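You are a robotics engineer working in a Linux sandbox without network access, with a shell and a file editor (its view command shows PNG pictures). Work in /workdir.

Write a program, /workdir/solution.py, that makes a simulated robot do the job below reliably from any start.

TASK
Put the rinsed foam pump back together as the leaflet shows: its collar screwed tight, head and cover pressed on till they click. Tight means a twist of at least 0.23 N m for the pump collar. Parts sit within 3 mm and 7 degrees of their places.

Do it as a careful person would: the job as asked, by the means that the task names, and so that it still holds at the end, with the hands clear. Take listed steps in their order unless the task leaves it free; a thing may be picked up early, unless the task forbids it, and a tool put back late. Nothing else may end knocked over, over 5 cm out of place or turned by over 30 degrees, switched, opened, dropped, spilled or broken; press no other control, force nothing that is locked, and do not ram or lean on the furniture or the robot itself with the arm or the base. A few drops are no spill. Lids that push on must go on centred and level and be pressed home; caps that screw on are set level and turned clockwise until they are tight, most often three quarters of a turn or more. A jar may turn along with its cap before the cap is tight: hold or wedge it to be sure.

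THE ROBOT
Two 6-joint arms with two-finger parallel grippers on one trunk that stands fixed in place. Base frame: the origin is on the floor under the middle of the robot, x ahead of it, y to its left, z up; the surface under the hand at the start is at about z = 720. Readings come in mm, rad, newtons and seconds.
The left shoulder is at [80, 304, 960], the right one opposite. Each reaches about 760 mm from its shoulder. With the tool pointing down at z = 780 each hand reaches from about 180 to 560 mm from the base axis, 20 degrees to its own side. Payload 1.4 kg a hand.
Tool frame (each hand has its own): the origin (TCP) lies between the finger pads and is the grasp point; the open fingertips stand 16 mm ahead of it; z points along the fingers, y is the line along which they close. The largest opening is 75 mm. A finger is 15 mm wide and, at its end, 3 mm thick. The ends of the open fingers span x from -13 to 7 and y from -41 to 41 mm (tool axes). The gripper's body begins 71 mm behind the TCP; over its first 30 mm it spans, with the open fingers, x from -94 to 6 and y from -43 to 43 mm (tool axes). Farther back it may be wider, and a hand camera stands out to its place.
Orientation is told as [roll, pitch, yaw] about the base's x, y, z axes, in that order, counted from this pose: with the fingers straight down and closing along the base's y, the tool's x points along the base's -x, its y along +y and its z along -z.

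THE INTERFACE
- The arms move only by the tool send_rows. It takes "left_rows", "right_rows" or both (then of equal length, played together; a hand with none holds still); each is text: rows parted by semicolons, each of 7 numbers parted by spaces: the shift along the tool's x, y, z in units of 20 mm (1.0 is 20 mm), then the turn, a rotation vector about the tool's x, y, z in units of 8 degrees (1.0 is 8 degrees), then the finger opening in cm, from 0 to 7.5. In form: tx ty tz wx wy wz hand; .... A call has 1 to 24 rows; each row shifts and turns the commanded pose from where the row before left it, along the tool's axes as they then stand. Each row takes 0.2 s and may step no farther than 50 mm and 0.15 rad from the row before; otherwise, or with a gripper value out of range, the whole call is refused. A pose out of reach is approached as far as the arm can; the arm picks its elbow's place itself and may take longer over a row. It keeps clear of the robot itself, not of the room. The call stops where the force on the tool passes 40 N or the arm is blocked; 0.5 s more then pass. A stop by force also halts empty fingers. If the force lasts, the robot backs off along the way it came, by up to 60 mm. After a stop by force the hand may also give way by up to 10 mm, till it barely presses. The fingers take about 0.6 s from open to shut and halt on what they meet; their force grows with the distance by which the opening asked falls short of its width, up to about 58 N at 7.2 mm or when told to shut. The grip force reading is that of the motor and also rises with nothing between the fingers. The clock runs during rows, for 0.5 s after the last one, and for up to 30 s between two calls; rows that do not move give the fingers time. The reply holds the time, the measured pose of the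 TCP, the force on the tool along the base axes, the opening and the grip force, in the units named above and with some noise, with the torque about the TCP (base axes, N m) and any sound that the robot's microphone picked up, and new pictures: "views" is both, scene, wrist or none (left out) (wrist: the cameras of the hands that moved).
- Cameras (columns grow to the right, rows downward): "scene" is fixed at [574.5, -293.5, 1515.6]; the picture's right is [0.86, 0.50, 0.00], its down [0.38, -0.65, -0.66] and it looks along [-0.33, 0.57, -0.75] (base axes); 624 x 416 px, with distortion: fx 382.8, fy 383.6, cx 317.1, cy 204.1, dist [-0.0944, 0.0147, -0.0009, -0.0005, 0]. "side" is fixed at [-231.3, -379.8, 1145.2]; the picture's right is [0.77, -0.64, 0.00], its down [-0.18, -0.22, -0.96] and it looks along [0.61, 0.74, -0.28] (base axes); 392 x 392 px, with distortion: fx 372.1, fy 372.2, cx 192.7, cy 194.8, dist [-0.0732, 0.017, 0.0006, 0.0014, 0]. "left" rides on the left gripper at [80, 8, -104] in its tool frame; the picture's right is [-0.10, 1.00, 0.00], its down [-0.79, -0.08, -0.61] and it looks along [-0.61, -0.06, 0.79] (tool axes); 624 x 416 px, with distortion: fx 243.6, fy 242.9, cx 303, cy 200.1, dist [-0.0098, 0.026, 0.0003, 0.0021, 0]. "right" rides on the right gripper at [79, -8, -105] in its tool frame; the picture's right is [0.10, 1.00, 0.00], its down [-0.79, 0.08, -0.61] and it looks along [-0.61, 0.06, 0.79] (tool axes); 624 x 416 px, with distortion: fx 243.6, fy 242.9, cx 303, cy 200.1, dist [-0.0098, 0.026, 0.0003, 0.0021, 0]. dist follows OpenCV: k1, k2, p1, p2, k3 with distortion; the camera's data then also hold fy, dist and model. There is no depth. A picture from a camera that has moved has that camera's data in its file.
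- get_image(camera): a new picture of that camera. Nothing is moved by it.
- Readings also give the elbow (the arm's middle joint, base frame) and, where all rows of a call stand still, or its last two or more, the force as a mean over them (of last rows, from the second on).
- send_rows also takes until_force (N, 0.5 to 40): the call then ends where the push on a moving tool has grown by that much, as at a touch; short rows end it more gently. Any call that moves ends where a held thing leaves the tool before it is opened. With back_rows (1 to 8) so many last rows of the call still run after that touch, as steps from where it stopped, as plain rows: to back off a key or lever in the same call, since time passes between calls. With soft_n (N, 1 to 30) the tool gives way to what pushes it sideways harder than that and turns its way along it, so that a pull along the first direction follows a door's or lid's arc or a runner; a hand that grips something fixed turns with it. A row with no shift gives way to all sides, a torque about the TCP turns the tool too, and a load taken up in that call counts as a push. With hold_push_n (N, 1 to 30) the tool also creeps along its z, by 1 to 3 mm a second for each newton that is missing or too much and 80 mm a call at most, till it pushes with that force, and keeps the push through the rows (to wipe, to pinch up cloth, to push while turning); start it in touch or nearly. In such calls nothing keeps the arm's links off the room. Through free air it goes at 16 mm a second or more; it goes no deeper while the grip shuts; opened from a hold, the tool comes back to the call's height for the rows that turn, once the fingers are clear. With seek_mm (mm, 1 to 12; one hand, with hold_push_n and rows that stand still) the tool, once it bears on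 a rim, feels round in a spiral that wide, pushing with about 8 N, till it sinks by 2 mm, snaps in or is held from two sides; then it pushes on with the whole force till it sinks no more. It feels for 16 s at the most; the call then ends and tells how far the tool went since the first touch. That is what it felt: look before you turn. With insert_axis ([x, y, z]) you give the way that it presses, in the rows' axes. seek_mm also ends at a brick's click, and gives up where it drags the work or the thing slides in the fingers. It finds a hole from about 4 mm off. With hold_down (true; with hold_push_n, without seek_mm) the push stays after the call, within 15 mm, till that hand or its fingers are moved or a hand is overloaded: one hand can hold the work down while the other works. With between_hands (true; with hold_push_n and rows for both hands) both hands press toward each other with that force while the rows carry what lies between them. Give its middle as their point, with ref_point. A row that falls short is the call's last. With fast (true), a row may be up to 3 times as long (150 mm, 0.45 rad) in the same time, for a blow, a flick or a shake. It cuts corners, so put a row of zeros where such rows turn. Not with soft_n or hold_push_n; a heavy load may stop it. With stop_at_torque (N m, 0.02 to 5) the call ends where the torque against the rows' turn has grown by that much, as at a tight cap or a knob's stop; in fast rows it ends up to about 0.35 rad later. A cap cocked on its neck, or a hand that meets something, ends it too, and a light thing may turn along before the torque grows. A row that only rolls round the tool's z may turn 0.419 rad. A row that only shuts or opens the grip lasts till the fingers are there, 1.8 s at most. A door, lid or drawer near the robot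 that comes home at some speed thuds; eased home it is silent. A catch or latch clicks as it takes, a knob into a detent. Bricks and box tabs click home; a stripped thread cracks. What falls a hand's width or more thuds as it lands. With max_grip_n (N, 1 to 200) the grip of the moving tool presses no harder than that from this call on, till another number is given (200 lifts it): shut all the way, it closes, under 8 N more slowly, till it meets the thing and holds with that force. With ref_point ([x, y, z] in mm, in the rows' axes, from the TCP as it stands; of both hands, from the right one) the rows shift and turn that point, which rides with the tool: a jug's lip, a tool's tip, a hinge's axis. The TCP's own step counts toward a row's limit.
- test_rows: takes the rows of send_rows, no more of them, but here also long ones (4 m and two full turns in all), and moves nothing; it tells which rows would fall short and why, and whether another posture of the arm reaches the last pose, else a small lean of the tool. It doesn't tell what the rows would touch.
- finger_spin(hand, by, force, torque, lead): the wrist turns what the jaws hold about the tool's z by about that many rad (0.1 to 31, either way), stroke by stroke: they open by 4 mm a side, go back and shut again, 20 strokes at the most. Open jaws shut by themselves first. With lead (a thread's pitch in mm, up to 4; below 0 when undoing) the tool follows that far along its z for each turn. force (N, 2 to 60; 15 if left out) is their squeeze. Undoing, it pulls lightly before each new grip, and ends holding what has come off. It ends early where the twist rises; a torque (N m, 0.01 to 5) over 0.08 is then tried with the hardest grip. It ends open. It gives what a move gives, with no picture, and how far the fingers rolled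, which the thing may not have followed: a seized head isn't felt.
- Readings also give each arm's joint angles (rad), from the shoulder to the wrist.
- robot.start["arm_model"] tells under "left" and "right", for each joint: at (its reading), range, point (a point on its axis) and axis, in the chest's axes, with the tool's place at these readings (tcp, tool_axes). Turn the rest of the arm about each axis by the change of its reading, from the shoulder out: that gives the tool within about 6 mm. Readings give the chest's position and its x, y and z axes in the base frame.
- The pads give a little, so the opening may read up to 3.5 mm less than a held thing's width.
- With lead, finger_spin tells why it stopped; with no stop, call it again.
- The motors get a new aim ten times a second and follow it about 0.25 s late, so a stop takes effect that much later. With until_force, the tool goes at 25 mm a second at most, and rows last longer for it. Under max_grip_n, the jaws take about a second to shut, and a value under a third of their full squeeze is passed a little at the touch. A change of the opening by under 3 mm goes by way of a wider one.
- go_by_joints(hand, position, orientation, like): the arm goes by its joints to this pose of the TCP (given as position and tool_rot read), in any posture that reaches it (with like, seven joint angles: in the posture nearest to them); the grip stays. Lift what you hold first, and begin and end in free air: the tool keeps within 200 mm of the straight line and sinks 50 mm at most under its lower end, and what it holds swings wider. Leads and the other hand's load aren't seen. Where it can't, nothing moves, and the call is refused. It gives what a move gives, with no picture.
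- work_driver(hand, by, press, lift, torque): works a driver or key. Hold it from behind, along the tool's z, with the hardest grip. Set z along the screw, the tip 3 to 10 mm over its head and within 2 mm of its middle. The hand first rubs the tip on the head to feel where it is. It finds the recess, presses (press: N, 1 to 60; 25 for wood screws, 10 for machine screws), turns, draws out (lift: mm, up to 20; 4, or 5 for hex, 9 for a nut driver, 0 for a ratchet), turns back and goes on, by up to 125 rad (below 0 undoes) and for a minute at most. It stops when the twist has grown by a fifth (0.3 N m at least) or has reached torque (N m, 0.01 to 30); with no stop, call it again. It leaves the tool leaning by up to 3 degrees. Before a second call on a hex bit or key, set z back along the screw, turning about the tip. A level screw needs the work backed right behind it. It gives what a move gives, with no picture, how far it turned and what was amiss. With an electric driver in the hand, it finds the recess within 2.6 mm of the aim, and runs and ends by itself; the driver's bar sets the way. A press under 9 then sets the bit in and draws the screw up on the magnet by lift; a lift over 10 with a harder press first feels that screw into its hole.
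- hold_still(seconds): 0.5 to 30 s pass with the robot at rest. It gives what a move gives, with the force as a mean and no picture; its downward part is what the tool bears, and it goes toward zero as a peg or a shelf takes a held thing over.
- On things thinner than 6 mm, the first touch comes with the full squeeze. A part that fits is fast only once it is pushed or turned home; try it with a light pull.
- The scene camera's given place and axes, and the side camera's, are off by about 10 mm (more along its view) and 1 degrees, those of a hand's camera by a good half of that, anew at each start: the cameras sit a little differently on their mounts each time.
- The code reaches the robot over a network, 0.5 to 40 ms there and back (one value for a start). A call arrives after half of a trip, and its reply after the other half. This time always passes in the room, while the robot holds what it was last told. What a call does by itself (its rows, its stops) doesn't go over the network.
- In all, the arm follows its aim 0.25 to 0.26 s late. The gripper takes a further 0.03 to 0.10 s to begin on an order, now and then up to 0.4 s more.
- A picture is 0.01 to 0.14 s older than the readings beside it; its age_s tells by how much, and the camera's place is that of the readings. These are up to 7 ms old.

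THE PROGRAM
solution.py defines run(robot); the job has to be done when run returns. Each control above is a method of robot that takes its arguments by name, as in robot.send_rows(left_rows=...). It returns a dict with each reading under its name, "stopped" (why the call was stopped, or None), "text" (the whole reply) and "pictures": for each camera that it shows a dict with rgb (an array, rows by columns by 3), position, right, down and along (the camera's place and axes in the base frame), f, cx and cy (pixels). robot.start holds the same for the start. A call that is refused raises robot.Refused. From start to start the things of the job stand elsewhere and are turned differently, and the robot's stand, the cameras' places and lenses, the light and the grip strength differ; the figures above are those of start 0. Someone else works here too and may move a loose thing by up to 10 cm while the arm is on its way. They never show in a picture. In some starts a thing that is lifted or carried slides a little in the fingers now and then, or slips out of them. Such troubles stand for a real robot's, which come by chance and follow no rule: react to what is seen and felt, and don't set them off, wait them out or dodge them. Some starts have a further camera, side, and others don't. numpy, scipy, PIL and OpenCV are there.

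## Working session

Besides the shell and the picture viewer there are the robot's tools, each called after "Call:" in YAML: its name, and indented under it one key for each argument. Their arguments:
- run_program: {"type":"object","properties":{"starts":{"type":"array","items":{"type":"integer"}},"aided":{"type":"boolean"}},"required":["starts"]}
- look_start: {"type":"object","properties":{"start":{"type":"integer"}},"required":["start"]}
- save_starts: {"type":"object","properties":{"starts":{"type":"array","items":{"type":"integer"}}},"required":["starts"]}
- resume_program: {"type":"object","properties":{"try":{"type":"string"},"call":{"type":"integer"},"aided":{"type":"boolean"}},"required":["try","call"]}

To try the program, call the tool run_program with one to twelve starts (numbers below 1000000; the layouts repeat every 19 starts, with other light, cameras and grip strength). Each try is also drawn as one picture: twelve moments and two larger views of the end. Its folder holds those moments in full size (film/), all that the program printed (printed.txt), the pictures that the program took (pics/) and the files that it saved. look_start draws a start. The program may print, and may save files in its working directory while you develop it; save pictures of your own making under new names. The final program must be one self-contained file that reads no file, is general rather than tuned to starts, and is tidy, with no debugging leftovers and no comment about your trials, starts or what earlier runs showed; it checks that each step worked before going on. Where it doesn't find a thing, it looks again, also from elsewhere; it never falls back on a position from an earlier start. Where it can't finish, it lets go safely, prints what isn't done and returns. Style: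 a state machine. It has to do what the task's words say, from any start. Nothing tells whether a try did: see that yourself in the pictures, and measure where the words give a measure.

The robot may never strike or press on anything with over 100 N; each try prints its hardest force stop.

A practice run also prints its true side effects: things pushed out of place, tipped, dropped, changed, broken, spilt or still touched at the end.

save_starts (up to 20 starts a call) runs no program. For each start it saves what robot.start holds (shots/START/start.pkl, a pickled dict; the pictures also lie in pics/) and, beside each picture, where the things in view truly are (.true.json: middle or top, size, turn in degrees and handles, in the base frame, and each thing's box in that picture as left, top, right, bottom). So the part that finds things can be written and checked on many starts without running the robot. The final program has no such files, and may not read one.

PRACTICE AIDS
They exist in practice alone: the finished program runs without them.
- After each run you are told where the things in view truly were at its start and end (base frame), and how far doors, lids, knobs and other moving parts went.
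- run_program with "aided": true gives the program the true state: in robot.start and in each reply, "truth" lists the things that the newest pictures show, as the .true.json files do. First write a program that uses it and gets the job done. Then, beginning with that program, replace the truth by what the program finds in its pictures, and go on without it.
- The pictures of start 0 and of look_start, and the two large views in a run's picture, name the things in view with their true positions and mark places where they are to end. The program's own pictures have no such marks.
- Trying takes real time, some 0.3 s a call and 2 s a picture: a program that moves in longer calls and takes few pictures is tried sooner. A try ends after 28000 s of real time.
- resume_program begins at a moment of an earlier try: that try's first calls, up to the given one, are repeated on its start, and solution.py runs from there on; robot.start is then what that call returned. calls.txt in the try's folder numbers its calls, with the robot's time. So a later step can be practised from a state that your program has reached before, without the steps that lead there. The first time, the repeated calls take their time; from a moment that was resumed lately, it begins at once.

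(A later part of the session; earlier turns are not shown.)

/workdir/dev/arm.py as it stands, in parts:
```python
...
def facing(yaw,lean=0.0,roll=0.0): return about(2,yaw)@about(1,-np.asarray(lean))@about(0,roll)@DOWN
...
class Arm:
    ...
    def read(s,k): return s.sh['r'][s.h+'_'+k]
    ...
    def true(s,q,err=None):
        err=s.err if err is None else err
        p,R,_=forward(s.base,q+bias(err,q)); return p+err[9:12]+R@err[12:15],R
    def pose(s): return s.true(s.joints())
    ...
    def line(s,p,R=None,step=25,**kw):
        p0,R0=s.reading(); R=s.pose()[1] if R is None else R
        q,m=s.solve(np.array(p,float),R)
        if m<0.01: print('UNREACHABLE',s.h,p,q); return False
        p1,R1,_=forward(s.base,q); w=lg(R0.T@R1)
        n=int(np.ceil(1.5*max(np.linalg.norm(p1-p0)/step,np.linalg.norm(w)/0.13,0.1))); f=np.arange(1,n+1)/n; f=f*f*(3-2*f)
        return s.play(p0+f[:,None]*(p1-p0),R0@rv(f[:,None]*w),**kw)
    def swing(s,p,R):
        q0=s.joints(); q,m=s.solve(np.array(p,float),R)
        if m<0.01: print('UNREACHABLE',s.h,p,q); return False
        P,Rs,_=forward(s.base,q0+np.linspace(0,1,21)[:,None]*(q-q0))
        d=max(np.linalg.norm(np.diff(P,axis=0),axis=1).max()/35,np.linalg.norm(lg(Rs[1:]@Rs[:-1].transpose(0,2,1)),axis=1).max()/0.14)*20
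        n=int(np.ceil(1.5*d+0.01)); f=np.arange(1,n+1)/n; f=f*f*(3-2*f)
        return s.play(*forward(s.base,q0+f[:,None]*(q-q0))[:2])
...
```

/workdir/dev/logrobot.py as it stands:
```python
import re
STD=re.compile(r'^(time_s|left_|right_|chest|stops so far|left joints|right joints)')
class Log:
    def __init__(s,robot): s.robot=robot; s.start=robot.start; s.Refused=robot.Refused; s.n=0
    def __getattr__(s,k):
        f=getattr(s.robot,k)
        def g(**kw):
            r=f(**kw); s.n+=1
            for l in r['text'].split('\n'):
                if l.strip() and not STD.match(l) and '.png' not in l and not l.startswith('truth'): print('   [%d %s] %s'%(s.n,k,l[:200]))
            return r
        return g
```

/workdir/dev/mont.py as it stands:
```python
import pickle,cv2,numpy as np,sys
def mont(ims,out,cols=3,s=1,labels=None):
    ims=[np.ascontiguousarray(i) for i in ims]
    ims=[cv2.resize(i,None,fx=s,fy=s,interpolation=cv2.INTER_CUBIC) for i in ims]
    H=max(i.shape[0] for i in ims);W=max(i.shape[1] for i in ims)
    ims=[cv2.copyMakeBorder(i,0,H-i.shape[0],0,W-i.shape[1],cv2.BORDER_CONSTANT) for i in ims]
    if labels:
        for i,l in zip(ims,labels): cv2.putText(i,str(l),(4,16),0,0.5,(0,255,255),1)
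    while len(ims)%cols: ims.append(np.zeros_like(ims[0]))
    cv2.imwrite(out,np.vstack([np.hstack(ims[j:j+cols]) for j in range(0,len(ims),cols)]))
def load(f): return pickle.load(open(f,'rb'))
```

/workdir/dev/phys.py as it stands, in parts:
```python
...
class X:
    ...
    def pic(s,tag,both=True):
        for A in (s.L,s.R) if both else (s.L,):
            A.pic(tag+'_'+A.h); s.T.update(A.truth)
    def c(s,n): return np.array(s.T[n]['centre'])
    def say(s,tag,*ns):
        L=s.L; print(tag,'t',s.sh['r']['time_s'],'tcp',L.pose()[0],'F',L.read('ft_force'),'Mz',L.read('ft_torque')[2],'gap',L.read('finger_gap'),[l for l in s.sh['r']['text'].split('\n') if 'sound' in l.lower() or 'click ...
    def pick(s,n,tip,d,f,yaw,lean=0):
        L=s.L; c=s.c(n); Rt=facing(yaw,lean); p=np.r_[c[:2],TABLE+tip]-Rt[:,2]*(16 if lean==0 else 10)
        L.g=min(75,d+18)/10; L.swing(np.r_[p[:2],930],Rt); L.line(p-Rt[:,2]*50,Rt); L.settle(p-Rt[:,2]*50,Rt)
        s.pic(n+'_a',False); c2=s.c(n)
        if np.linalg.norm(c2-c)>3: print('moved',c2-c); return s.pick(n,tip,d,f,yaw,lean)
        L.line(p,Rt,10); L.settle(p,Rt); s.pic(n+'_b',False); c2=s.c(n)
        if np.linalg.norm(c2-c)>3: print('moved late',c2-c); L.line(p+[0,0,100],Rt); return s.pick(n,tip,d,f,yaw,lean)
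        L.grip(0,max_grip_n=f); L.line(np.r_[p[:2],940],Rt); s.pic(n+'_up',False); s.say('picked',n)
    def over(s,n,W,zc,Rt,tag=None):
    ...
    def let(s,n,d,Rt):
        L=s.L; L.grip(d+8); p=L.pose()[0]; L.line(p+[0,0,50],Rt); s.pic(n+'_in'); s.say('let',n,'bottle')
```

Call:
resume_program:
  try: "017_start13"
  call: 488
  aided: true

```text
start 13: the program ran to its end; ended at 476 s after 40 calls; force stops 0; side effects: pump head is still touched; picture: runs/018_start13/film.png
truly, at the start (base frame, mm): pump bottle middle [230.0, 228.0, 779.0], turned 161.0 degrees; pump barrel middle [400.0, 55.0, 732.0], turned -56.0 degrees; pump spring middle [331.0, 457.0, 738.0], turned 136.0 degrees; valve pin middle [272.0, 333.0, 748.0], turned -86.0 degrees; pump piston middle [331.0, 152.0, 743.0], turned 58.0 degrees; foam mesh middle [339.0, 267.0, 730.0], turned -160.0 degrees; pump collar middle [270.0, 16.0, 735.0], turned 43.0 degrees; pump head middle [218.0, 119.0, 734.0], turned 162.0 degrees; pump cover middle [453.0, 211.0, 747.0], turned -68.0 degrees; parts holder middle [317.0, 336.0, 762.0], turned -86.0 degrees; filter housing middle [305.0, -145.0, 785.0], turned -90.0 degrees; filter housing middle [393.0, -145.0, 785.0], turned -90.0 degrees; filter housing middle [481.0, -145.0, 785.0], turned -90.0 degrees; sediment cartridge middle [305.0, -240.0, 777.0], turned -90.0 degrees; drip grid middle [227.0, -200.0, 733.0], turned -90.0 degrees; carbon cartridge middle [393.0, -240.0, 777.0], turned -90.0 degrees
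truly, at the end (base frame, mm): pump bottle middle [241.0, 224.0, 779.0], turned 149.0 degrees; pump piston middle [241.0, 223.0, 863.0], turned 27.0 degrees; pump collar middle [241.0, 224.0, 845.0], turned 170.0 degrees; pump head middle [242.0, 226.0, 893.0], turned 161.0 degrees; pump cover middle [453.0, 211.0, 747.0], turned -68.0 degrees; parts holder middle [317.0, 337.0, 762.0], turned -85.0 degrees; filter housing middle [305.0, -145.0, 785.0], turned -90.0 degrees; filter housing middle [393.0, -145.0, 785.0], turned -90.0 degrees; filter housing middle [481.0, -145.0, 785.0], turned -90.0 degrees; drip grid middle [227.0, -200.0, 733.0], turned -90.0 degrees; sediment cartridge middle [305.0, -240.0, 777.0], turned -90.0 degrees; carbon cartridge middle [393.0, -240.0, 777.0], turned -90.0 degrees; ceramic cartridge middle [481.0, -240.0, 777.0], turned -90.0 degrees; leaflet middle [637.0, 213.0, 853.0], turned -89.0 degrees
   [1 get_image] taken
   [2 get_image] taken
begin t 455.5 tcp [243.1  226.83 915.29] F [0.5, -0.6, -1.6] Mz -0.02 gap 34.5 [] None [('piston', [241.0, 225.0, 844.0], 0, 27.0), ('collar', [241.0, 225.0, 845.0], 0, 170.0), ('bottle', [241.0, 225.0, 779.0], 0, 149.0), ('head', [241.0, 226.0, 897.0], 0, 161.0)]
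   [4 get_image] taken
   5 [ 1.29 -0.81 -3.24] [-0.6, 1.0, 0.2] [243. 225. 894.] 0 [241. 225. 779.] 844.0
   [6 get_image] taken
   10 [  0.4    0.43 -10.29] [0.2, -0.7, 0.8] [242. 225. 887.] 1 [241. 225. 779.] 844.0
   [8 get_image] taken
   14 [ -0.44  -0.42 -14.8 ] [0.4, -0.2, 0.4] [241. 226. 882.] 0 [241. 225. 779.] 844.0
   [10 get_image] taken
   16 [  0.27   0.06 -15.55] [-0.6, 1.7, 1.4] [242. 226. 881.] 0 [241. 225. 779.] 844.0
   [12 get_image] taken
   18 [  0.56   0.68 -16.66] [1.4, -0.3, 2.2] [242. 226. 880.] 0 [241. 225. 779.] 844.0
   [14 get_image] taken
   20 [  0.27  -0.03 -17.94] [-0.2, 0.6, 3.9] [242. 226. 879.] 0 [241. 225. 779.] 844.0
   [16 get_image] taken
   22 [  0.47   0.09 -20.18] [1.4, -0.6, 6.6] [242. 226. 877.] 0 [241. 225. 779.] 844.0
   [18 get_image] taken
   24 [  0.27   0.2  -21.28] [0.9, -0.3, 7.7] [242. 226. 876.] 0 [241. 225. 779.] 844.0
   [20 get_image] taken
   26 [  0.48  -0.11 -23.28] [-0.8, 1.7, 12.6] [242. 226. 874.] 0 [241. 225. 779.] 844.0
   [22 get_image] taken
   28 [  0.26  -0.1  -23.45] [1.8, 0.7, 16.6] [242. 226. 874.] 0 [241. 225. 779.] 844.0
   [24 get_image] taken
   30 [  0.37  -0.22 -23.75] [1.6, 1.5, 20.8] [242. 226. 874.] 0 [241. 225. 779.] 844.0
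   [26 get_image] taken
   -2 [ 0.24 -0.23  0.08] [0.8, 1.3, 19.2] [242. 226. 874.] 0 [241. 225. 779.] 844.0
   [28 get_image] taken
   -4 [ 0.13 -0.32  0.27] [1.0, 1.4, 14.9] [242. 226. 874.] 0 [241. 225. 779.] 844.0
   [30 get_image] taken
   -6 [0.14 0.18 0.46] [-0.9, 1.3, 10.0] [242. 226. 874.] 0 [241. 225. 779.] 844.0
   [32 get_image] taken
   -8 [-0.65  0.08  0.74] [-0.6, 0.3, 2.8] [242. 226. 874.] 0 [241. 224. 779.] 844.0
   [34 get_image] taken
   -10 [-1.74  0.17  3.99] [-0.2, 1.3, -1.4] [241. 226. 877.] 1 [241. 224. 779.] 847.0
   [36 get_image] taken
   -15 [-0.72  0.6  14.74] [-0.3, 0.7, -0.5] [241. 226. 888.] 0 [241. 225. 779.] 858.0
   [38 get_image] taken
   -20 [-0.85 -0.2  20.15] [0.7, 0.1, -2.2] [242. 226. 893.] 0 [241. 224. 779.] 863.0
   [39 get_image] taken
   [40 get_image] taken
{'name': 'pump head', 'centre': [242.0, 226.0, 893.0], 'size': [31.0, 36.0, 29.0], 'yaw': 161.0, 'tilt': 0, 'foot_top_z': [878.0, 908.0]}
```

```bash
cd /workdir; sed -i "s/and not l.startswith('truth')/and l!='taken'/" dev/logrobot.py; cat > solution.py <<'EOF'
import sys; sys.path.insert(0,'/workdir/dev')
from phys import *
from logrobot import Log
import json,glob
def run(robot):
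    robot=Log(robot); x=X(robot); L,R=x.L,x.R; L.g=0
    x.pic('t0'); W=x.c('piston'); x.say('begin','piston','collar','bottle','head')
    Rt=facing(0.2)
    def press(n,zs,fmax):
        p=L.pose()[0]
        for z in zs:
            L.line(p-[0,0,z],Rt,3); x.pic('tmp',False); t=x.sh['r']['text']
            print('  ',z,L.pose()[0]-p,L.read('ft_force'),x.c(n),x.T[n]['tilt'],x.c('bottle'),x.c('piston')[2])
            if L.read('ft_force')[2]>fmax: break
    press('head',[10,18,22,26,28,30,32],18)
    L.line(L.pose()[0],Rt,3); x.let('head',36,Rt); x.say('head','piston','mesh')
    R.swing([260,-200,980],facing(0.8,0.3))
    x.pick('cover',25,52,60,0.2); L.line(np.r_[W[:2],960],Rt);  R.swing([270,40,930],facing(1.6,1.0)); x.pic('tmp'); W=x.c('collar'); x.over('cover',W,885,Rt,'cover_over')
    press('cover',np.r_[2:40:2],22)
    x.pic('cover_down'); L.line(L.pose()[0],Rt,3); x.let('cover',56,Rt); x.say('cover','head','piston','mesh')
EOF
```

```text
(no output)
```

Call:
resume_program:
  try: "017_start13"
  call: 488
  aided: true

```text
start 13: the program ran to its end; ended at 524 s after 95 calls; force stops 0; side effects: pump cover is still touched; picture: runs/019_start13/film.png
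truly, at the start (base frame, mm): pump bottle middle [230.0, 228.0, 779.0], turned 161.0 degrees; pump barrel middle [400.0, 55.0, 732.0], turned -56.0 degrees; pump spring middle [331.0, 457.0, 738.0], turned 136.0 degrees; valve pin middle [272.0, 333.0, 748.0], turned -86.0 degrees; pump piston middle [331.0, 152.0, 743.0], turned 58.0 degrees; foam mesh middle [339.0, 267.0, 730.0], turned -160.0 degrees; pump collar middle [270.0, 16.0, 735.0], turned 43.0 degrees; pump head middle [218.0, 119.0, 734.0], turned 162.0 degrees; pump cover middle [453.0, 211.0, 747.0], turned -68.0 degrees; parts holder middle [317.0, 336.0, 762.0], turned -86.0 degrees; filter housing middle [305.0, -145.0, 785.0], turned -90.0 degrees; filter housing middle [393.0, -145.0, 785.0], turned -90.0 degrees; filter housing middle [481.0, -145.0, 785.0], turned -90.0 degrees; sediment cartridge middle [305.0, -240.0, 777.0], turned -90.0 degrees; drip grid middle [227.0, -200.0, 733.0], turned -90.0 degrees; carbon cartridge middle [393.0, -240.0, 777.0], turned -90.0 degrees
truly, at the end (base frame, mm): pump bottle middle [242.0, 224.0, 779.0], turned 151.0 degrees; pump collar middle [242.0, 224.0, 845.0], turned 172.0 degrees; pump head middle [243.0, 227.0, 874.0], turned 164.0 degrees; pump cover middle [242.0, 224.0, 871.0], turned -66.0 degrees; parts holder middle [317.0, 337.0, 762.0], turned -85.0 degrees; filter housing middle [305.0, -145.0, 785.0], turned -90.0 degrees; filter housing middle [393.0, -145.0, 785.0], turned -90.0 degrees; filter housing middle [481.0, -145.0, 785.0], turned -90.0 degrees; drip grid middle [227.0, -200.0, 733.0], turned -90.0 degrees; sediment cartridge middle [305.0, -240.0, 777.0], turned -90.0 degrees; ceramic cartridge middle [481.0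, -240.0, 777.0], turned -90.0 degrees; leaflet middle [637.0, 213.0, 853.0], turned -89.0 degrees
   0.38 -15.86] [-0.5, 0.1, 1.3] [242. 226. 881.] 0 [241. 225. 779.] 844.0
   22 [  0.57   0.38 -19.34] [0.6, -0.4, 4.6] [242. 226. 878.] 0 [241. 225. 779.] 844.0
   26 [  0.37   0.17 -23.13] [0.8, 0.2, 8.9] [242. 226. 874.] 0 [241. 225. 779.] 844.0
   28 [  0.57   0.28 -23.35] [0.7, 0.9, 12.8] [242. 226. 874.] 0 [241. 225. 779.] 844.0
   30 [  0.17  -0.12 -23.54] [2.6, 1.7, 18.1] [242. 226. 874.] 0 [241. 225. 779.] 844.0
let t 466.8 tcp [238.89 226.43 922.1 ] F [-0.4, 0.0, -1.8] Mz 0.02 gap 43.6 [] None [('head', [242.0, 227.0, 874.0], 1, 161.0), ('bottle', [241.0, 225.0, 779.0], 0, 149.0)]
head t 466.8 tcp [238.89 226.43 922.1 ] F [-0.4, 0.0, -1.8] Mz 0.02 gap 43.6 [] None [('piston', [241.0, 225.0, 844.0], 0, 27.0), ('mesh', [241.0, 224.0, 868.0], 0, -159.0)]
picked t 488.4 tcp [453.01 212.24 936.18] F [-1.1, -0.5, -1.5] Mz 0.05 gap 50.0 [] None [('cover', [453.0, 210.0, 924.0], 1, -68.0)]
over t 509.0 tcp [240.4  226.28 896.38] F [0.0, -0.2, -1.0] Mz -0.02 gap 50.0 [] None [('cover', [241.0, 226.0, 885.0], 0, -68.0)]
   2 [ 0.88 -0.5  -1.36] [0.1, -0.5, 0.0] [241. 225. 883.] 0 [241. 225. 779.] 844.0
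   4 [ 0.19  0.32 -4.06] [0.9, -0.3, 1.8] [241. 226. 881.] 0 [241. 225. 779.] 844.0
   6 [-0.27 -0.21 -5.12] [0.7, 0.0, 0.6] [240. 226. 880.] 0 [241. 225. 779.] 844.0
   8 [-0.18 -0.51 -5.5 ] [2.0, -0.2, 4.8] [240. 226. 880.] 0 [241. 225. 779.] 844.0
   10 [ 2.37 -2.79 -6.05] [-1.8, 1.2, 5.7] [243. 223. 879.] 1 [242. 223. 780.] 845.0
   [75 send_rows] heard: snap
   12 [  0.5    0.32 -14.05] [0.5, -1.7, 4.7] [241. 225. 871.] 0 [241. 225. 779.] 844.0
   14 [  0.72  -0.19 -14.17] [0.1, -0.1, 5.4] [241. 225. 871.] 0 [241. 225. 779.] 844.0
   16 [  0.63  -0.2  -14.27] [-0.4, -0.7, 6.1] [241. 225. 871.] 0 [241. 225. 779.] 844.0
   18 [  0.84  -0.71 -14.48] [0.3, 1.7, 8.5] [241. 225. 871.] 0 [241. 225. 779.] 844.0
   20 [  0.82   0.01 -14.77] [2.8, -1.4, 14.6] [241. 225. 871.] 0 [241. 225. 779.] 844.0
   22 [  0.52  -0.3  -15.06] [1.0, -0.4, 21.6] [241. 225. 871.] 0 [241. 225. 779.] 844.0
   24 [ -2.     0.07 -17.65] [2.2, -0.5, 29.9] [241. 225. 871.] 0 [241. 225. 779.] 844.0
let t 524.4 tcp [231.44 229.56 897.51] F [-0.5, 0.5, -0.2] Mz -0.01 gap 63.8 [] None [('cover', [242.0, 224.0, 871.0], 0, -66.0), ('bottle', [242.0, 224.0, 779.0], 0, 151.0)]
cover t 524.4 tcp [231.44 229.56 897.51] F [-0.5, 0.5, -0.2] Mz -0.01 gap 63.8 [] None [('head', [243.0, 227.0, 874.0], 1, 164.0), ('piston', [242.0, 224.0, 844.0], 0, 30.0), ('mesh', [241.0, 224.0, 868.0], 0, -159.0)]
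```

```bash
cd /workdir; grep -n heard runs/*/printed.txt | cut -c1-250 | head; ls runs/019_start13/film runs/003_start0 runs/004_start0 pics
```

```text
runs/019_start13/printed.txt:17:   [75 send_rows] heard: snap
pics:
leaf.png
m.png
scenes0.png
scenes18.png
scenes9.png

runs/003_start0:
calls.txt
film.png
printed.txt
solution.py

runs/004_start0:
barrel0.pkl
barrel1.pkl
barrel2.pkl
bottle0.pkl
bottle1.pkl
calls.txt
collar0.pkl
collar1.pkl
collar2.pkl
cover0.pkl
cover1.pkl
cover2.pkl
film.png
head0.pkl
head1.pkl
head2.pkl
leaf0.pkl
leaf1.pkl
leaf2.pkl
leaf3.pkl
mesh0.pkl
mesh1.pkl
mesh2.pkl
pin0.pkl
pin1.pkl
piston0.pkl
piston1.pkl
piston2.pkl
printed.txt
solution.py
spring0.pkl
spring1.pkl
spring2.pkl

runs/019_start13/film:
00_455s.png
01_455s.png
02_481s.png
03_481s.png
04_481s.png
05_481s.png
06_506s.png
07_506s.png
08_506s.png
09_506s.png
10_524s.png
11_524s.png
```

View /workdir/runs/019_start13/film.png

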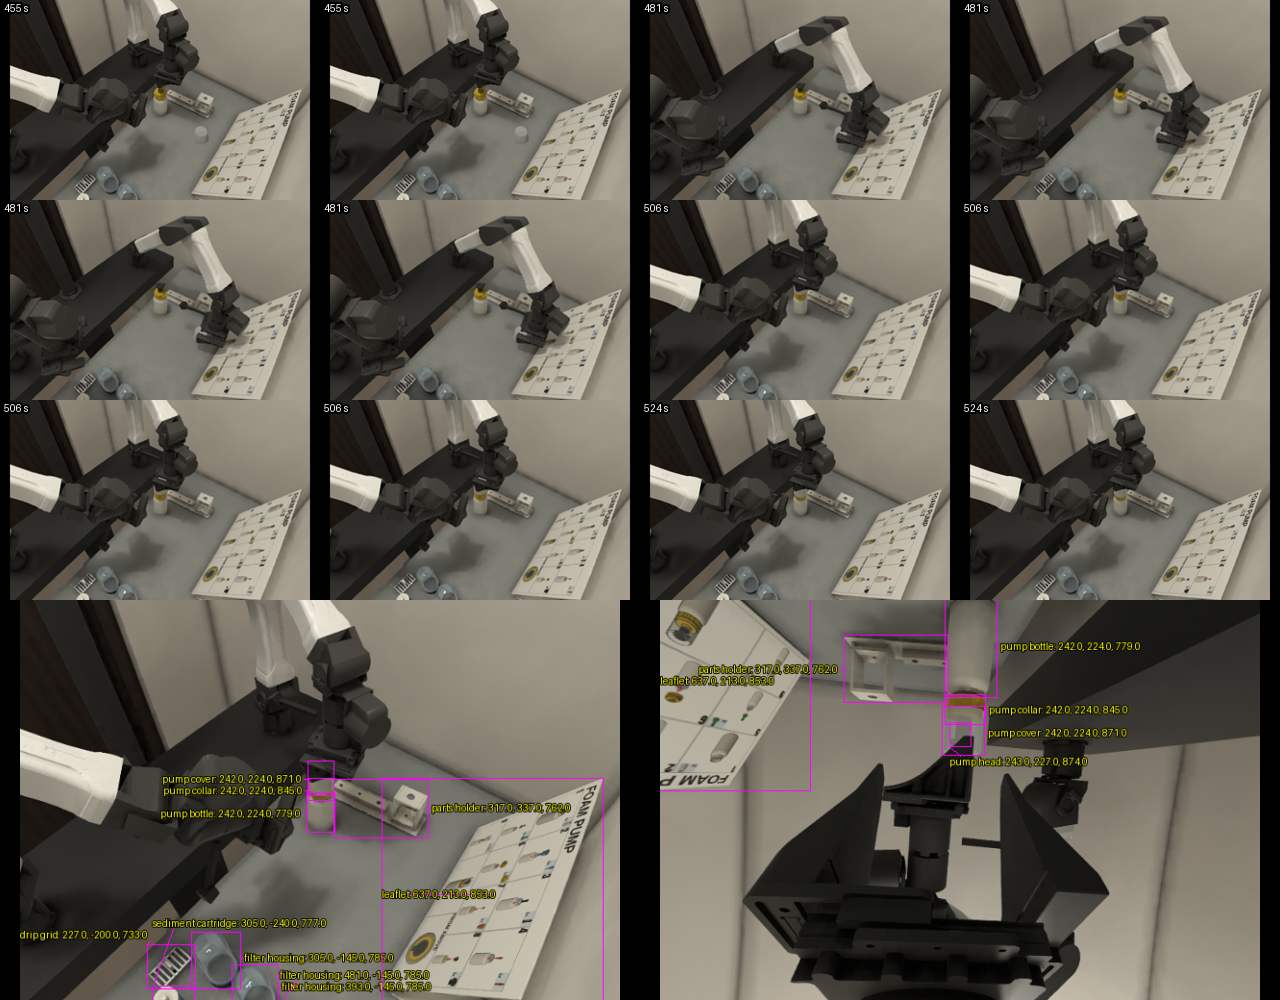

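View /workdir/pics/leaf.png

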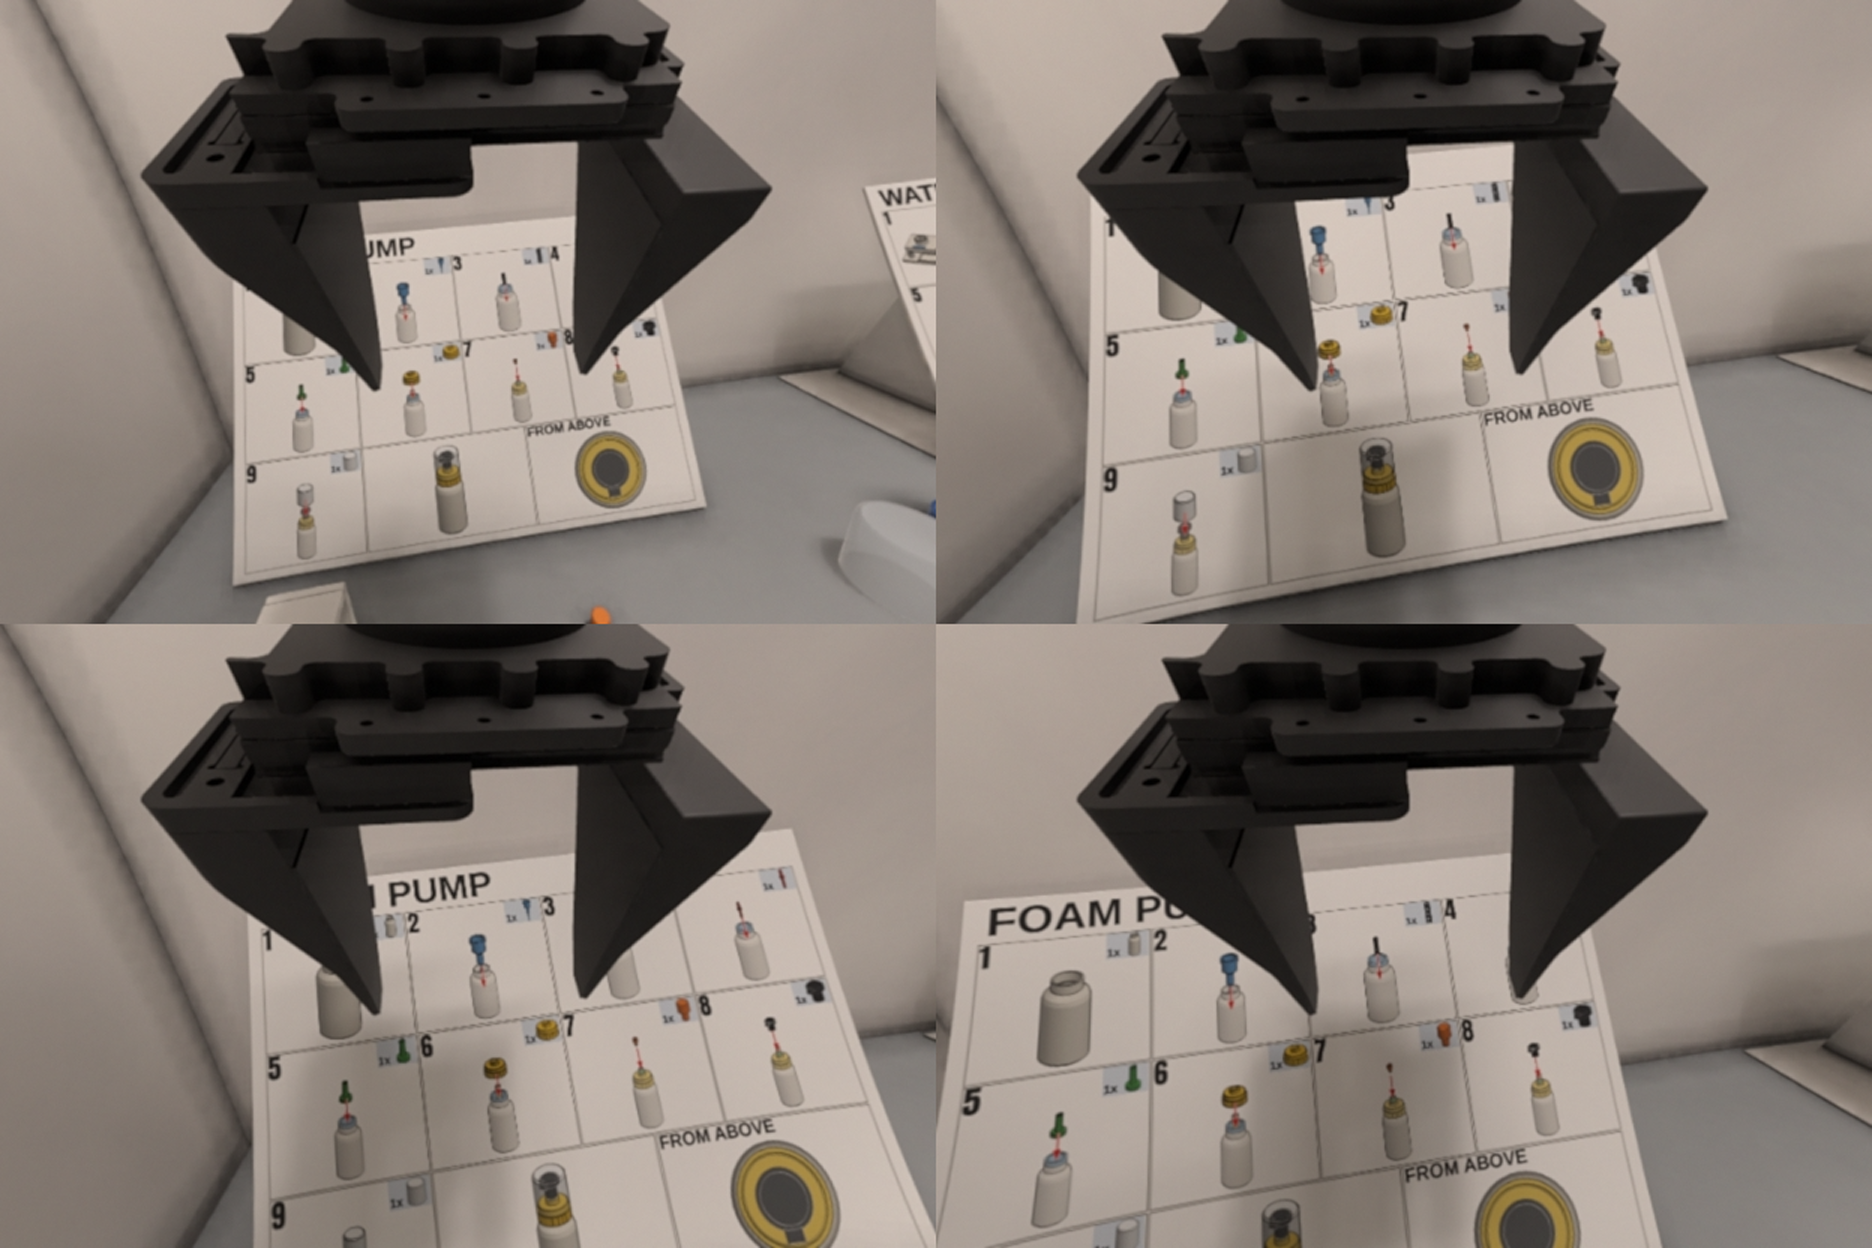

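```bash
cd /workdir; cat > solution.py <<'EOF'
import sys; sys.path.insert(0,'/workdir/dev')
from phys import *
from logrobot import Log
import json,glob
def run(robot):
    robot=Log(robot); x=X(robot); L,R=x.L,x.R; L.g=0
    x.pic('t0'); W=x.c('piston')
    Rt=facing(0.2)
    def press(n,zs,fmax):
        p=L.pose()[0]
        for z in zs:
            L.line(p-[0,0,z],Rt,3); x.pic('tmp',False); t=x.sh['r']['text']
            print('  ',z,L.pose()[0]-p,L.read('ft_force'),x.c(n),x.T[n]['foot_top_z'],x.T['collar']['foot_top_z'],x.T['piston']['foot_top_z'])
            if L.read('ft_force')[2]>fmax: break
    press('head',[10,18,22,26,28],18)
    for f in (15,22,30):
        x.sh['r']=robot.send_rows(left_rows=';'.join(['0 0 0 0 0 0 0']*10),hold_push_n=f); x.pic('tmp'); print(f,L.pose()[0],L.read('ft_force'),x.c('head'),x.T['head']['foot_top_z'],x.T['collar']['foot_top_z'],x.T['piston']['foot_top_z'])
    x.pic('head_hard')
    print(x.T['head'],x.T['piston'],x.T['collar'],x.T['mesh'])
EOF
```

```text
(no output)
```

Call:
resume_program:
  try: "017_start13"
  call: 488
  aided: true

```text
start 13: the program ran to its end; ended at 470 s after 23 calls; force stops 0; side effects: pump head is still touched; picture: runs/020_start13/film.png
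truly, at the start (base frame, mm): pump bottle middle [230.0, 228.0, 779.0], turned 161.0 degrees; pump barrel middle [400.0, 55.0, 732.0], turned -56.0 degrees; pump spring middle [331.0, 457.0, 738.0], turned 136.0 degrees; valve pin middle [272.0, 333.0, 748.0], turned -86.0 degrees; pump piston middle [331.0, 152.0, 743.0], turned 58.0 degrees; foam mesh middle [339.0, 267.0, 730.0], turned -160.0 degrees; pump collar middle [270.0, 16.0, 735.0], turned 43.0 degrees; pump head middle [218.0, 119.0, 734.0], turned 162.0 degrees; pump cover middle [453.0, 211.0, 747.0], turned -68.0 degrees; parts holder middle [317.0, 336.0, 762.0], turned -86.0 degrees; filter housing middle [305.0, -145.0, 785.0], turned -90.0 degrees; filter housing middle [393.0, -145.0, 785.0], turned -90.0 degrees; filter housing middle [481.0, -145.0, 785.0], turned -90.0 degrees; sediment cartridge middle [305.0, -240.0, 777.0], turned -90.0 degrees; drip grid middle [227.0, -200.0, 733.0], turned -90.0 degrees; carbon cartridge middle [393.0, -240.0, 777.0], turned -90.0 degrees
truly, at the end (base frame, mm): pump bottle middle [241.0, 224.0, 779.0], turned 149.0 degrees; pump collar middle [241.0, 224.0, 845.0], turned 170.0 degrees; pump head middle [242.0, 226.0, 874.0], turned 161.0 degrees; pump cover middle [453.0, 211.0, 747.0], turned -68.0 degrees; parts holder middle [317.0, 337.0, 762.0], turned -85.0 degrees; filter housing middle [305.0, -145.0, 785.0], turned -90.0 degrees; filter housing middle [393.0, -145.0, 785.0], turned -90.0 degrees; filter housing middle [481.0, -145.0, 785.0], turned -90.0 degrees; drip grid middle [227.0, -200.0, 733.0], turned -90.0 degrees; sediment cartridge middle [305.0, -240.0, 777.0], turned -90.0 degrees; ceramic cartridge middle [481.0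, -240.0, 777.0], turned -90.0 degrees; leaflet middle [637.0, 213.0, 853.0], turned -89.0 degrees
   10 [ 1.2  -0.08 -5.38] [1.1, -1.3, 4.1] [242. 225. 892.] [877.0, 907.0] [830.0, 860.0] [821.0, 868.0]
   18 [  0.45   0.28 -18.34] [-0.2, 0.1, 3.1] [242. 226. 879.] [864.0, 893.0] [830.0, 860.0] [820.0, 868.0]
   22 [  0.45   0.09 -19.83] [0.4, -0.2, 5.7] [242. 226. 877.] [863.0, 892.0] [830.0, 860.0] [820.0, 868.0]
   26 [  0.59  -0.03 -23.17] [-0.1, 0.6, 10.1] [242. 226. 874.] [860.0, 889.0] [830.0, 860.0] [820.0, 868.0]
   28 [  0.69   0.08 -23.47] [1.4, 0.0, 13.5] [242. 226. 874.] [859.0, 889.0] [830.0, 860.0] [820.0, 868.0]
15 [243.69 226.7  891.72] [1.2, 0.2, 15.8] [242. 226. 874.] [859.0, 889.0] [830.0, 860.0] [820.0, 868.0]
22 [243.5  226.09 891.41] [1.2, 0.8, 22.2] [242. 226. 874.] [860.0, 889.0] [829.0, 860.0] [820.0, 868.0]
30 [240.92 226.73 888.02] [0.4, 3.0, 30.2] [242. 226. 874.] [859.0, 889.0] [829.0, 860.0] [820.0, 868.0]
{'name': 'pump head', 'centre': [242.0, 226.0, 874.0], 'size': [31.0, 36.0, 29.0], 'yaw': 161.0, 'tilt': 0, 'foot_top_z': [859.0, 889.0]} {'name': 'pump piston', 'centre': [241.0, 223.0, 844.0], 'size': [27.0, 27.0, 47.0], 'yaw': 26.0, 'tilt': 1, 'foot_top_z': [820.0, 868.0]} {'name': 'pump collar', 'centre': [241.0, 224.0, 845.0], 'size': [51.0, 51.0, 30.0], 'yaw': 170.0, 'tilt': 0, 'foot_top_z': [829.0, 860.0]} {'name': 'foam mesh', 'centre': [241.0, 224.0, 868.0], 'size': [12.0, 12.0, 20.0], 'yaw': -159.0, 'tilt': 1, 'foot_top_z': [858.0, 878.0]}
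```

```bash
cd /workdir; cat > solution.py <<'EOF'
import sys; sys.path.insert(0,'/workdir/dev')
from phys import *
from logrobot import Log
import json,glob
def run(robot):
    robot=Log(robot); x=X(robot); L,R=x.L,x.R
    for f in glob.glob('/workdir/shots/13/pics/*.true.json'):
        for t in json.load(open(f))['things']: x.T.setdefault(t['name'].split()[-1],t)
    R.swing([260,-300,980],facing(0.2,0.1))
    Rt=facing(-0.5); W=x.c('piston')
    def press(n,zs,fmax):
        p=L.pose()[0]
        for z in zs:
            L.line(p-[0,0,z],Rt,3); x.pic('tmp',False); t=x.sh['r']['text']
            print('  ',z,L.pose()[0]-p,L.read('ft_force'),x.c(n),x.T[n]['foot_top_z'],x.T['piston']['foot_top_z'])
            if L.read('ft_force')[2]>fmax: break
    x.pick('mesh',13,12,25,-0.5); L.line(np.r_[W[:2],850],Rt); x.pic('tmp',False); W=x.c('piston'); x.over('mesh',W,781,Rt); press('mesh',[4,8,10],5); x.let('mesh',12,Rt); L.line(np.r_[W[:2],930],Rt)
    x.pick('head',14,36,40,-0.8); L.line(np.r_[W[:2],850],Rt); x.pic('tmp',False); W=x.c('piston'); x.over('head',W,796,Rt,'head_over')
    press('head',[5,10,14,16,18,20,22,24,26,28,30,32,34],22); x.pic('head_down',False); L.line(L.pose()[0],Rt,3); x.let('head',36,Rt)
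    L.line(np.r_[W[:2],930],Rt)
    L.g=0
    for i,(p,f) in enumerate([((500,170,790),(0.0,1.2)),((500,260,790),(0,1.2)),((520,120,830),(0,1.2))]):
        L.swing([420,p[1],900],facing(*f)); L.line(p,facing(*f)); L.pic('leaf%d'%i); L.line([420,p[1],900],facing(*f))
EOF
```

```text
(no output)
```

Call:
run_program:
  starts: [13]
  aided: true

```text
start 13: the program ran to its end; ended at 120 s after 138 calls; force stops 0; side effects: none; picture: runs/021_start13/film.png
truly, at the start (base frame, mm): pump bottle middle [230.0, 228.0, 779.0], turned 161.0 degrees; pump barrel middle [400.0, 55.0, 732.0], turned -56.0 degrees; pump spring middle [331.0, 457.0, 738.0], turned 136.0 degrees; valve pin middle [272.0, 333.0, 748.0], turned -86.0 degrees; pump piston middle [331.0, 152.0, 743.0], turned 58.0 degrees; foam mesh middle [339.0, 267.0, 730.0], turned -160.0 degrees; pump collar middle [270.0, 16.0, 735.0], turned 43.0 degrees; pump head middle [218.0, 119.0, 734.0], turned 162.0 degrees; pump cover middle [453.0, 211.0, 747.0], turned -68.0 degrees; parts holder middle [317.0, 336.0, 762.0], turned -86.0 degrees; filter housing middle [305.0, -145.0, 785.0], turned -90.0 degrees; filter housing middle [393.0, -145.0, 785.0], turned -90.0 degrees; filter housing middle [481.0, -145.0, 785.0], turned -90.0 degrees; sediment cartridge middle [305.0, -240.0, 777.0], turned -90.0 degrees; drip grid middle [227.0, -200.0, 733.0], turned -90.0 degrees; carbon cartridge middle [393.0, -240.0, 777.0], turned -90.0 degrees
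truly, at the end (base frame, mm): pump bottle middle [230.0, 228.0, 779.0], turned 161.0 degrees; pump barrel middle [400.0, 55.0, 732.0], turned -56.0 degrees; pump spring middle [331.0, 457.0, 738.0], turned 136.0 degrees; pump piston middle [343.0, 98.0, 737.0], turned 2.0 degrees; pump collar middle [270.0, 16.0, 735.0], turned 43.0 degrees; pump head middle [357.0, 123.0, 738.0], turned 151.0 degrees; pump cover middle [453.0, 211.0, 747.0], turned -68.0 degrees; sediment cartridge middle [305.0, -240.0, 777.0], turned -90.0 degrees; leaflet middle [637.0, 213.0, 853.0], turned -89.0 degrees; filter housing middle [305.0, -145.0, 785.0], turned -90.0 degrees; carbon cartridge middle [393.0, -240.0, 777.0], turned -90.0 degrees; seal ring middle [245.0, -352.0, 734.0], turned -90.0 degrees; drip grid middle [227.0, -200.0, 733.0], turned -90.0 degrees; filter housing middle [393.0, -145.0, 785.0], turned -90.0 degrees; seal ring middle [245.0, -440.0, 734.0], turned -90.0 degrees; parts holder middle [317.0, 336.0, 762.0], turned -86.0 degrees
ot's body; short by 6.0 mm and 0.017 rad)
!! left None ["left hand out of reach, approached as far as the arm can: row 1 (row 1: the arm would meet the robot's body; short by 6.0 mm and 0.017 rad)"]
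   [65 send_rows] left hand out of reach, approached as far as the arm can: row 1 (row 1: the arm would meet the robot's body; short by 7.0 mm and 0.017 rad)
!! left None ["left hand out of reach, approached as far as the arm can: row 1 (row 1: the arm would meet the robot's body; short by 7.0 mm and 0.017 rad)"]
   [66 send_rows] left hand out of reach, approached as far as the arm can: row 1 (row 1: the arm would meet the robot's body; short by 7.0 mm and 0.017 rad)
!! left None ["left hand out of reach, approached as far as the arm can: row 1 (row 1: the arm would meet the robot's body; short by 7.0 mm and 0.017 rad)"]
picked t 63.6 tcp [217.79 119.93 938.35] F [-0.2, 0.5, -0.9] Mz -0.02 gap 34.8 [] None [('head', [216.0, 122.0, 918.0], 1, 163.0)]
over t 78.6 tcp [332.84 151.49 814.55] F [1.5, -1.4, -0.2] Mz 0.02 gap 34.8 [] None [('head', [330.0, 153.0, 795.0], 1, 180.0)]
   5 [ 0.09 -1.12 -3.35] [0.8, 0.0, 0.7] [331. 152. 792.] [777.0, 806.0] [720.0, 767.0]
   10 [ -0.69   0.59 -10.37] [-0.1, 0.4, 0.4] [330. 154. 784.] [770.0, 799.0] [720.0, 767.0]
   14 [ -0.86   0.28 -13.5 ] [-1.3, 0.8, 0.3] [330. 154. 781.] [766.0, 796.0] [720.0, 767.0]
   16 [  0.32   0.7  -14.95] [-2.0, 0.4, 2.5] [330. 154. 780.] [765.0, 795.0] [720.0, 767.0]
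   18 [ -0.28  -0.12 -15.46] [-0.6, 0.8, 2.8] [330. 154. 779.] [765.0, 794.0] [720.0, 767.0]
   20 [ -0.16   0.47 -17.97] [-0.5, -0.8, 3.9] [330. 154. 777.] [763.0, 792.0] [720.0, 767.0]
   22 [ -0.38   0.08 -18.94] [0.1, 0.6, 6.2] [330. 154. 776.] [761.0, 791.0] [720.0, 767.0]
   [108 send_rows] heard: snap
   24 [ -0.05   0.38 -22.87] [0.1, 0.2, 7.0] [330. 154. 773.] [758.0, 787.0] [720.0, 767.0]
   26 [ -0.04   0.17 -24.18] [-0.4, 0.3, 10.1] [330. 154. 771.] [757.0, 786.0] [720.0, 767.0]
   28 [ -0.15  -0.03 -24.37] [0.5, -0.2, 11.2] [330. 154. 771.] [756.0, 786.0] [720.0, 767.0]
   30 [  0.05   0.07 -24.66] [-0.6, 0.9, 14.7] [330. 154. 771.] [756.0, 786.0] [720.0, 767.0]
   32 [ -0.25  -0.54 -25.17] [-1.0, 0.4, 21.0] [331. 154. 771.] [756.0, 786.0] [720.0, 767.0]
   34 [  0.46  -0.03 -25.48] [-2.1, 1.1, 25.6] [331. 154. 771.] [756.0, 786.0] [720.0, 767.0]
let t 97.2 tcp [333.   151.33 799.48] F [0.5, 0.6, -1.1] Mz -0.01 gap 43.7 [] None [('head', [333.0, 153.0, 771.0], 0, -180.0), ('bottle', [230.0, 228.0, 779.0], 0, 161.0)]
```

```bash
cd /workdir; python3 - <<'EOF'
import sys; sys.path.insert(0,'dev')
from mont import *
mont([load(f'runs/021_start13/leaf{i}.pkl')['pic']['rgb'][::-1,::-1,::-1] for i in range(3)],'pics/m.png',3,1)
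EOF
```

```text
(no output)
```

View /workdir/pics/m.png

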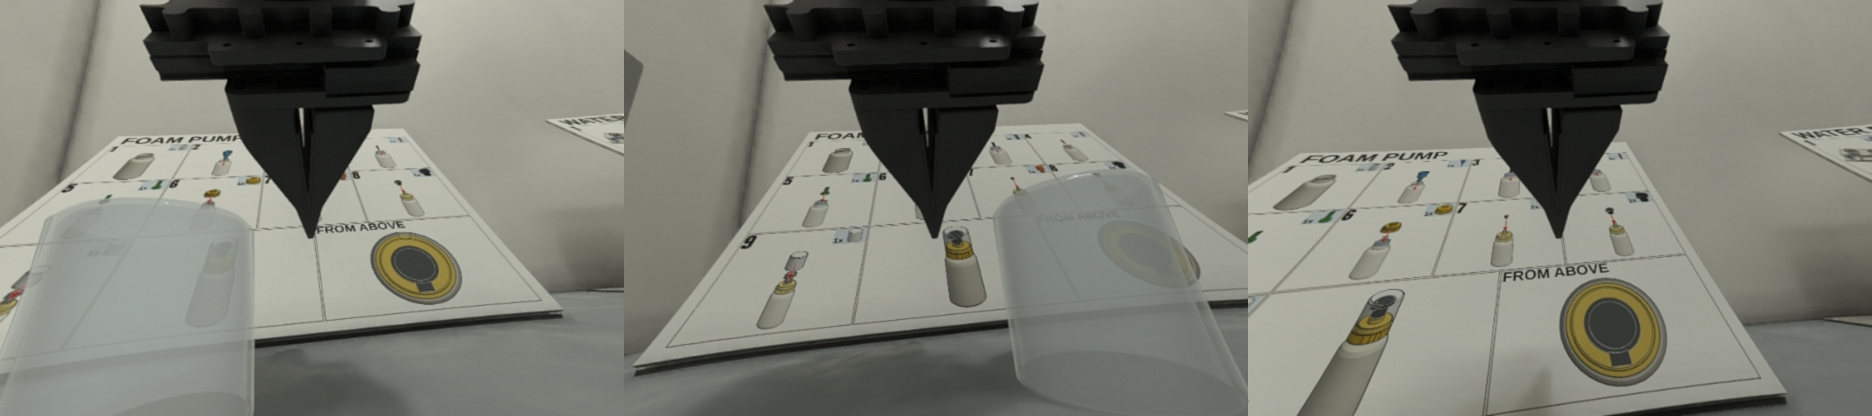

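```bash
cd /workdir; python3 - <<'EOF'
import sys,glob,os; sys.path.insert(0,'dev')
from mont import *
for run in ('009','010','011','012','013','014','015'):
    fs=sorted(glob.glob(f'runs/{run}_start13/*_left.pkl')+glob.glob(f'runs/{run}_start13/*_right.pkl'),key=os.path.getmtime)
    for f in fs:
        if not('_in_' in f or 'top' in f or 'look' in f): continue
        d=load(f); T={t['name'].split()[-1]:t for t in d['truth']}
        print(run,os.path.basename(f)[:-4],[(n,T[n]['foot_top_z'],T[n]['tilt']) for n in('barrel','spring','pin','piston','collar') if n in T and T[n]['centre'][2]>770])
EOF
ls runs/010_start13 runs/012_start13 runs/014_start13
```

```text
009 barrel_in_left [('barrel', [732.0, 846.0], 0)]
009 barrel_in_right [('barrel', [732.0, 846.0], 0)]
009 spring_in_left [('barrel', [732.0, 846.0], 0), ('spring', [782.0, 818.0], 0)]
009 spring_in_right [('barrel', [732.0, 846.0], 0), ('spring', [782.0, 818.0], 0)]
010 pin_in_left [('barrel', [732.0, 846.0], 0), ('spring', [782.0, 818.0], 0), ('pin', [792.0, 838.0], 0)]
010 pin_in_right [('barrel', [732.0, 846.0], 0), ('spring', [782.0, 818.0], 0), ('pin', [792.0, 838.0], 0)]
010 piston_in_left [('barrel', [732.0, 846.0], 0), ('spring', [782.0, 818.0], 0), ('pin', [792.0, 838.0], 0), ('piston', [821.0, 868.0], 0)]
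010 piston_in_right [('barrel', [732.0, 846.0], 0), ('spring', [782.0, 818.0], 0), ('pin', [792.0, 838.0], 0), ('piston', [821.0, 868.0], 0)]
012 piston_in_left [('barrel', [732.0, 846.0], 0), ('piston', [821.0, 868.0], 0)]
012 piston_in_right [('barrel', [732.0, 846.0], 0), ('piston', [821.0, 868.0], 0)]
015 collar_in_left [('piston', [821.0, 868.0], 0), ('collar', [830.0, 860.0], 0)]
015 collar_in_right [('piston', [821.0, 868.0], 0), ('collar', [830.0, 860.0], 0)]
runs/010_start13:
calls.txt
collar_over_left.pkl
collar_over_right.pkl
collar_up_left.pkl
film.png
pin_in_left.pkl
pin_in_right.pkl
pin_inside_left.pkl
pin_low_left.pkl
pin_low_right.pkl
pin_over_left.pkl
pin_over_right.pkl
pin_up_left.pkl
piston_in_left.pkl
piston_in_right.pkl
piston_inside_left.pkl
piston_low_left.pkl
piston_low_right.pkl
piston_over_left.pkl
piston_over_right.pkl
piston_up_left.pkl
printed.txt
solution.py
spring_inside_left.pkl
tmp_left.pkl

runs/012_start13:
calls.txt
collar_a_left.pkl
collar_b_left.pkl
collar_low_left.pkl
collar_low_right.pkl
collar_mid_left.pkl
collar_mid_right.pkl
collar_over_left.pkl
collar_over_right.pkl
collar_up_left.pkl
film.png
jam_left.pkl
jam_right.pkl
piston_in_left.pkl
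piston_in_right.pkl
printed.txt
solution.py
tmp_left.pkl
tmp_right.pkl

runs/014_start13:
calls.txt
end_left.pkl
end_right.pkl
film
film.png
open0_left.pkl
open0_right.pkl
open1_left.pkl
open1_right.pkl
open2_left.pkl
open2_right.pkl
pics
printed.txt
solution.py
tmp_left.pkl
tmp_right.pkl
```

```bash
cd /workdir; python3 - <<'EOF'
import sys; sys.path.insert(0,'dev')
from mont import *
ims=[]
def crop(f,name,w,dy=0):
    d=load(f); t=[t for t in d['truth'] if t['name'].endswith(name)][0]; b=t['box']; cx,cy=(b[0]+b[2])//2,(b[1]+b[3])//2+dy
    im=cv2.copyMakeBorder(d['pic']['rgb'][:,:,::-1],200,200,200,200,0)[cy+200-w:cy+200+w,cx+200-w:cx+200+w][::-1,::-1]
    ims.append(cv2.resize((255*(im/255.)**0.7).astype(np.uint8),(400,400),interpolation=cv2.INTER_CUBIC))
for i in range(3): crop(f'runs/004_start0/collar{i}.pkl','collar',60)
crop('runs/015_start13/collar_in_left.pkl','collar',50)
crop('runs/017_start13/head_over_left.pkl','collar',50)
crop('runs/017_start13/head_over_right.pkl','collar',40,20)
crop('runs/017_start13/head_in_right.pkl','collar',40,15)
crop('runs/017_start13/head_in_left.pkl','collar',50)
mont(ims,'pics/m.png',4,1)
EOF
```

```text
Traceback (most recent call last):
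  File "<stdin>", line 8, in <module>
  File "<stdin>", line 5, in crop
KeyError: 'box'
```

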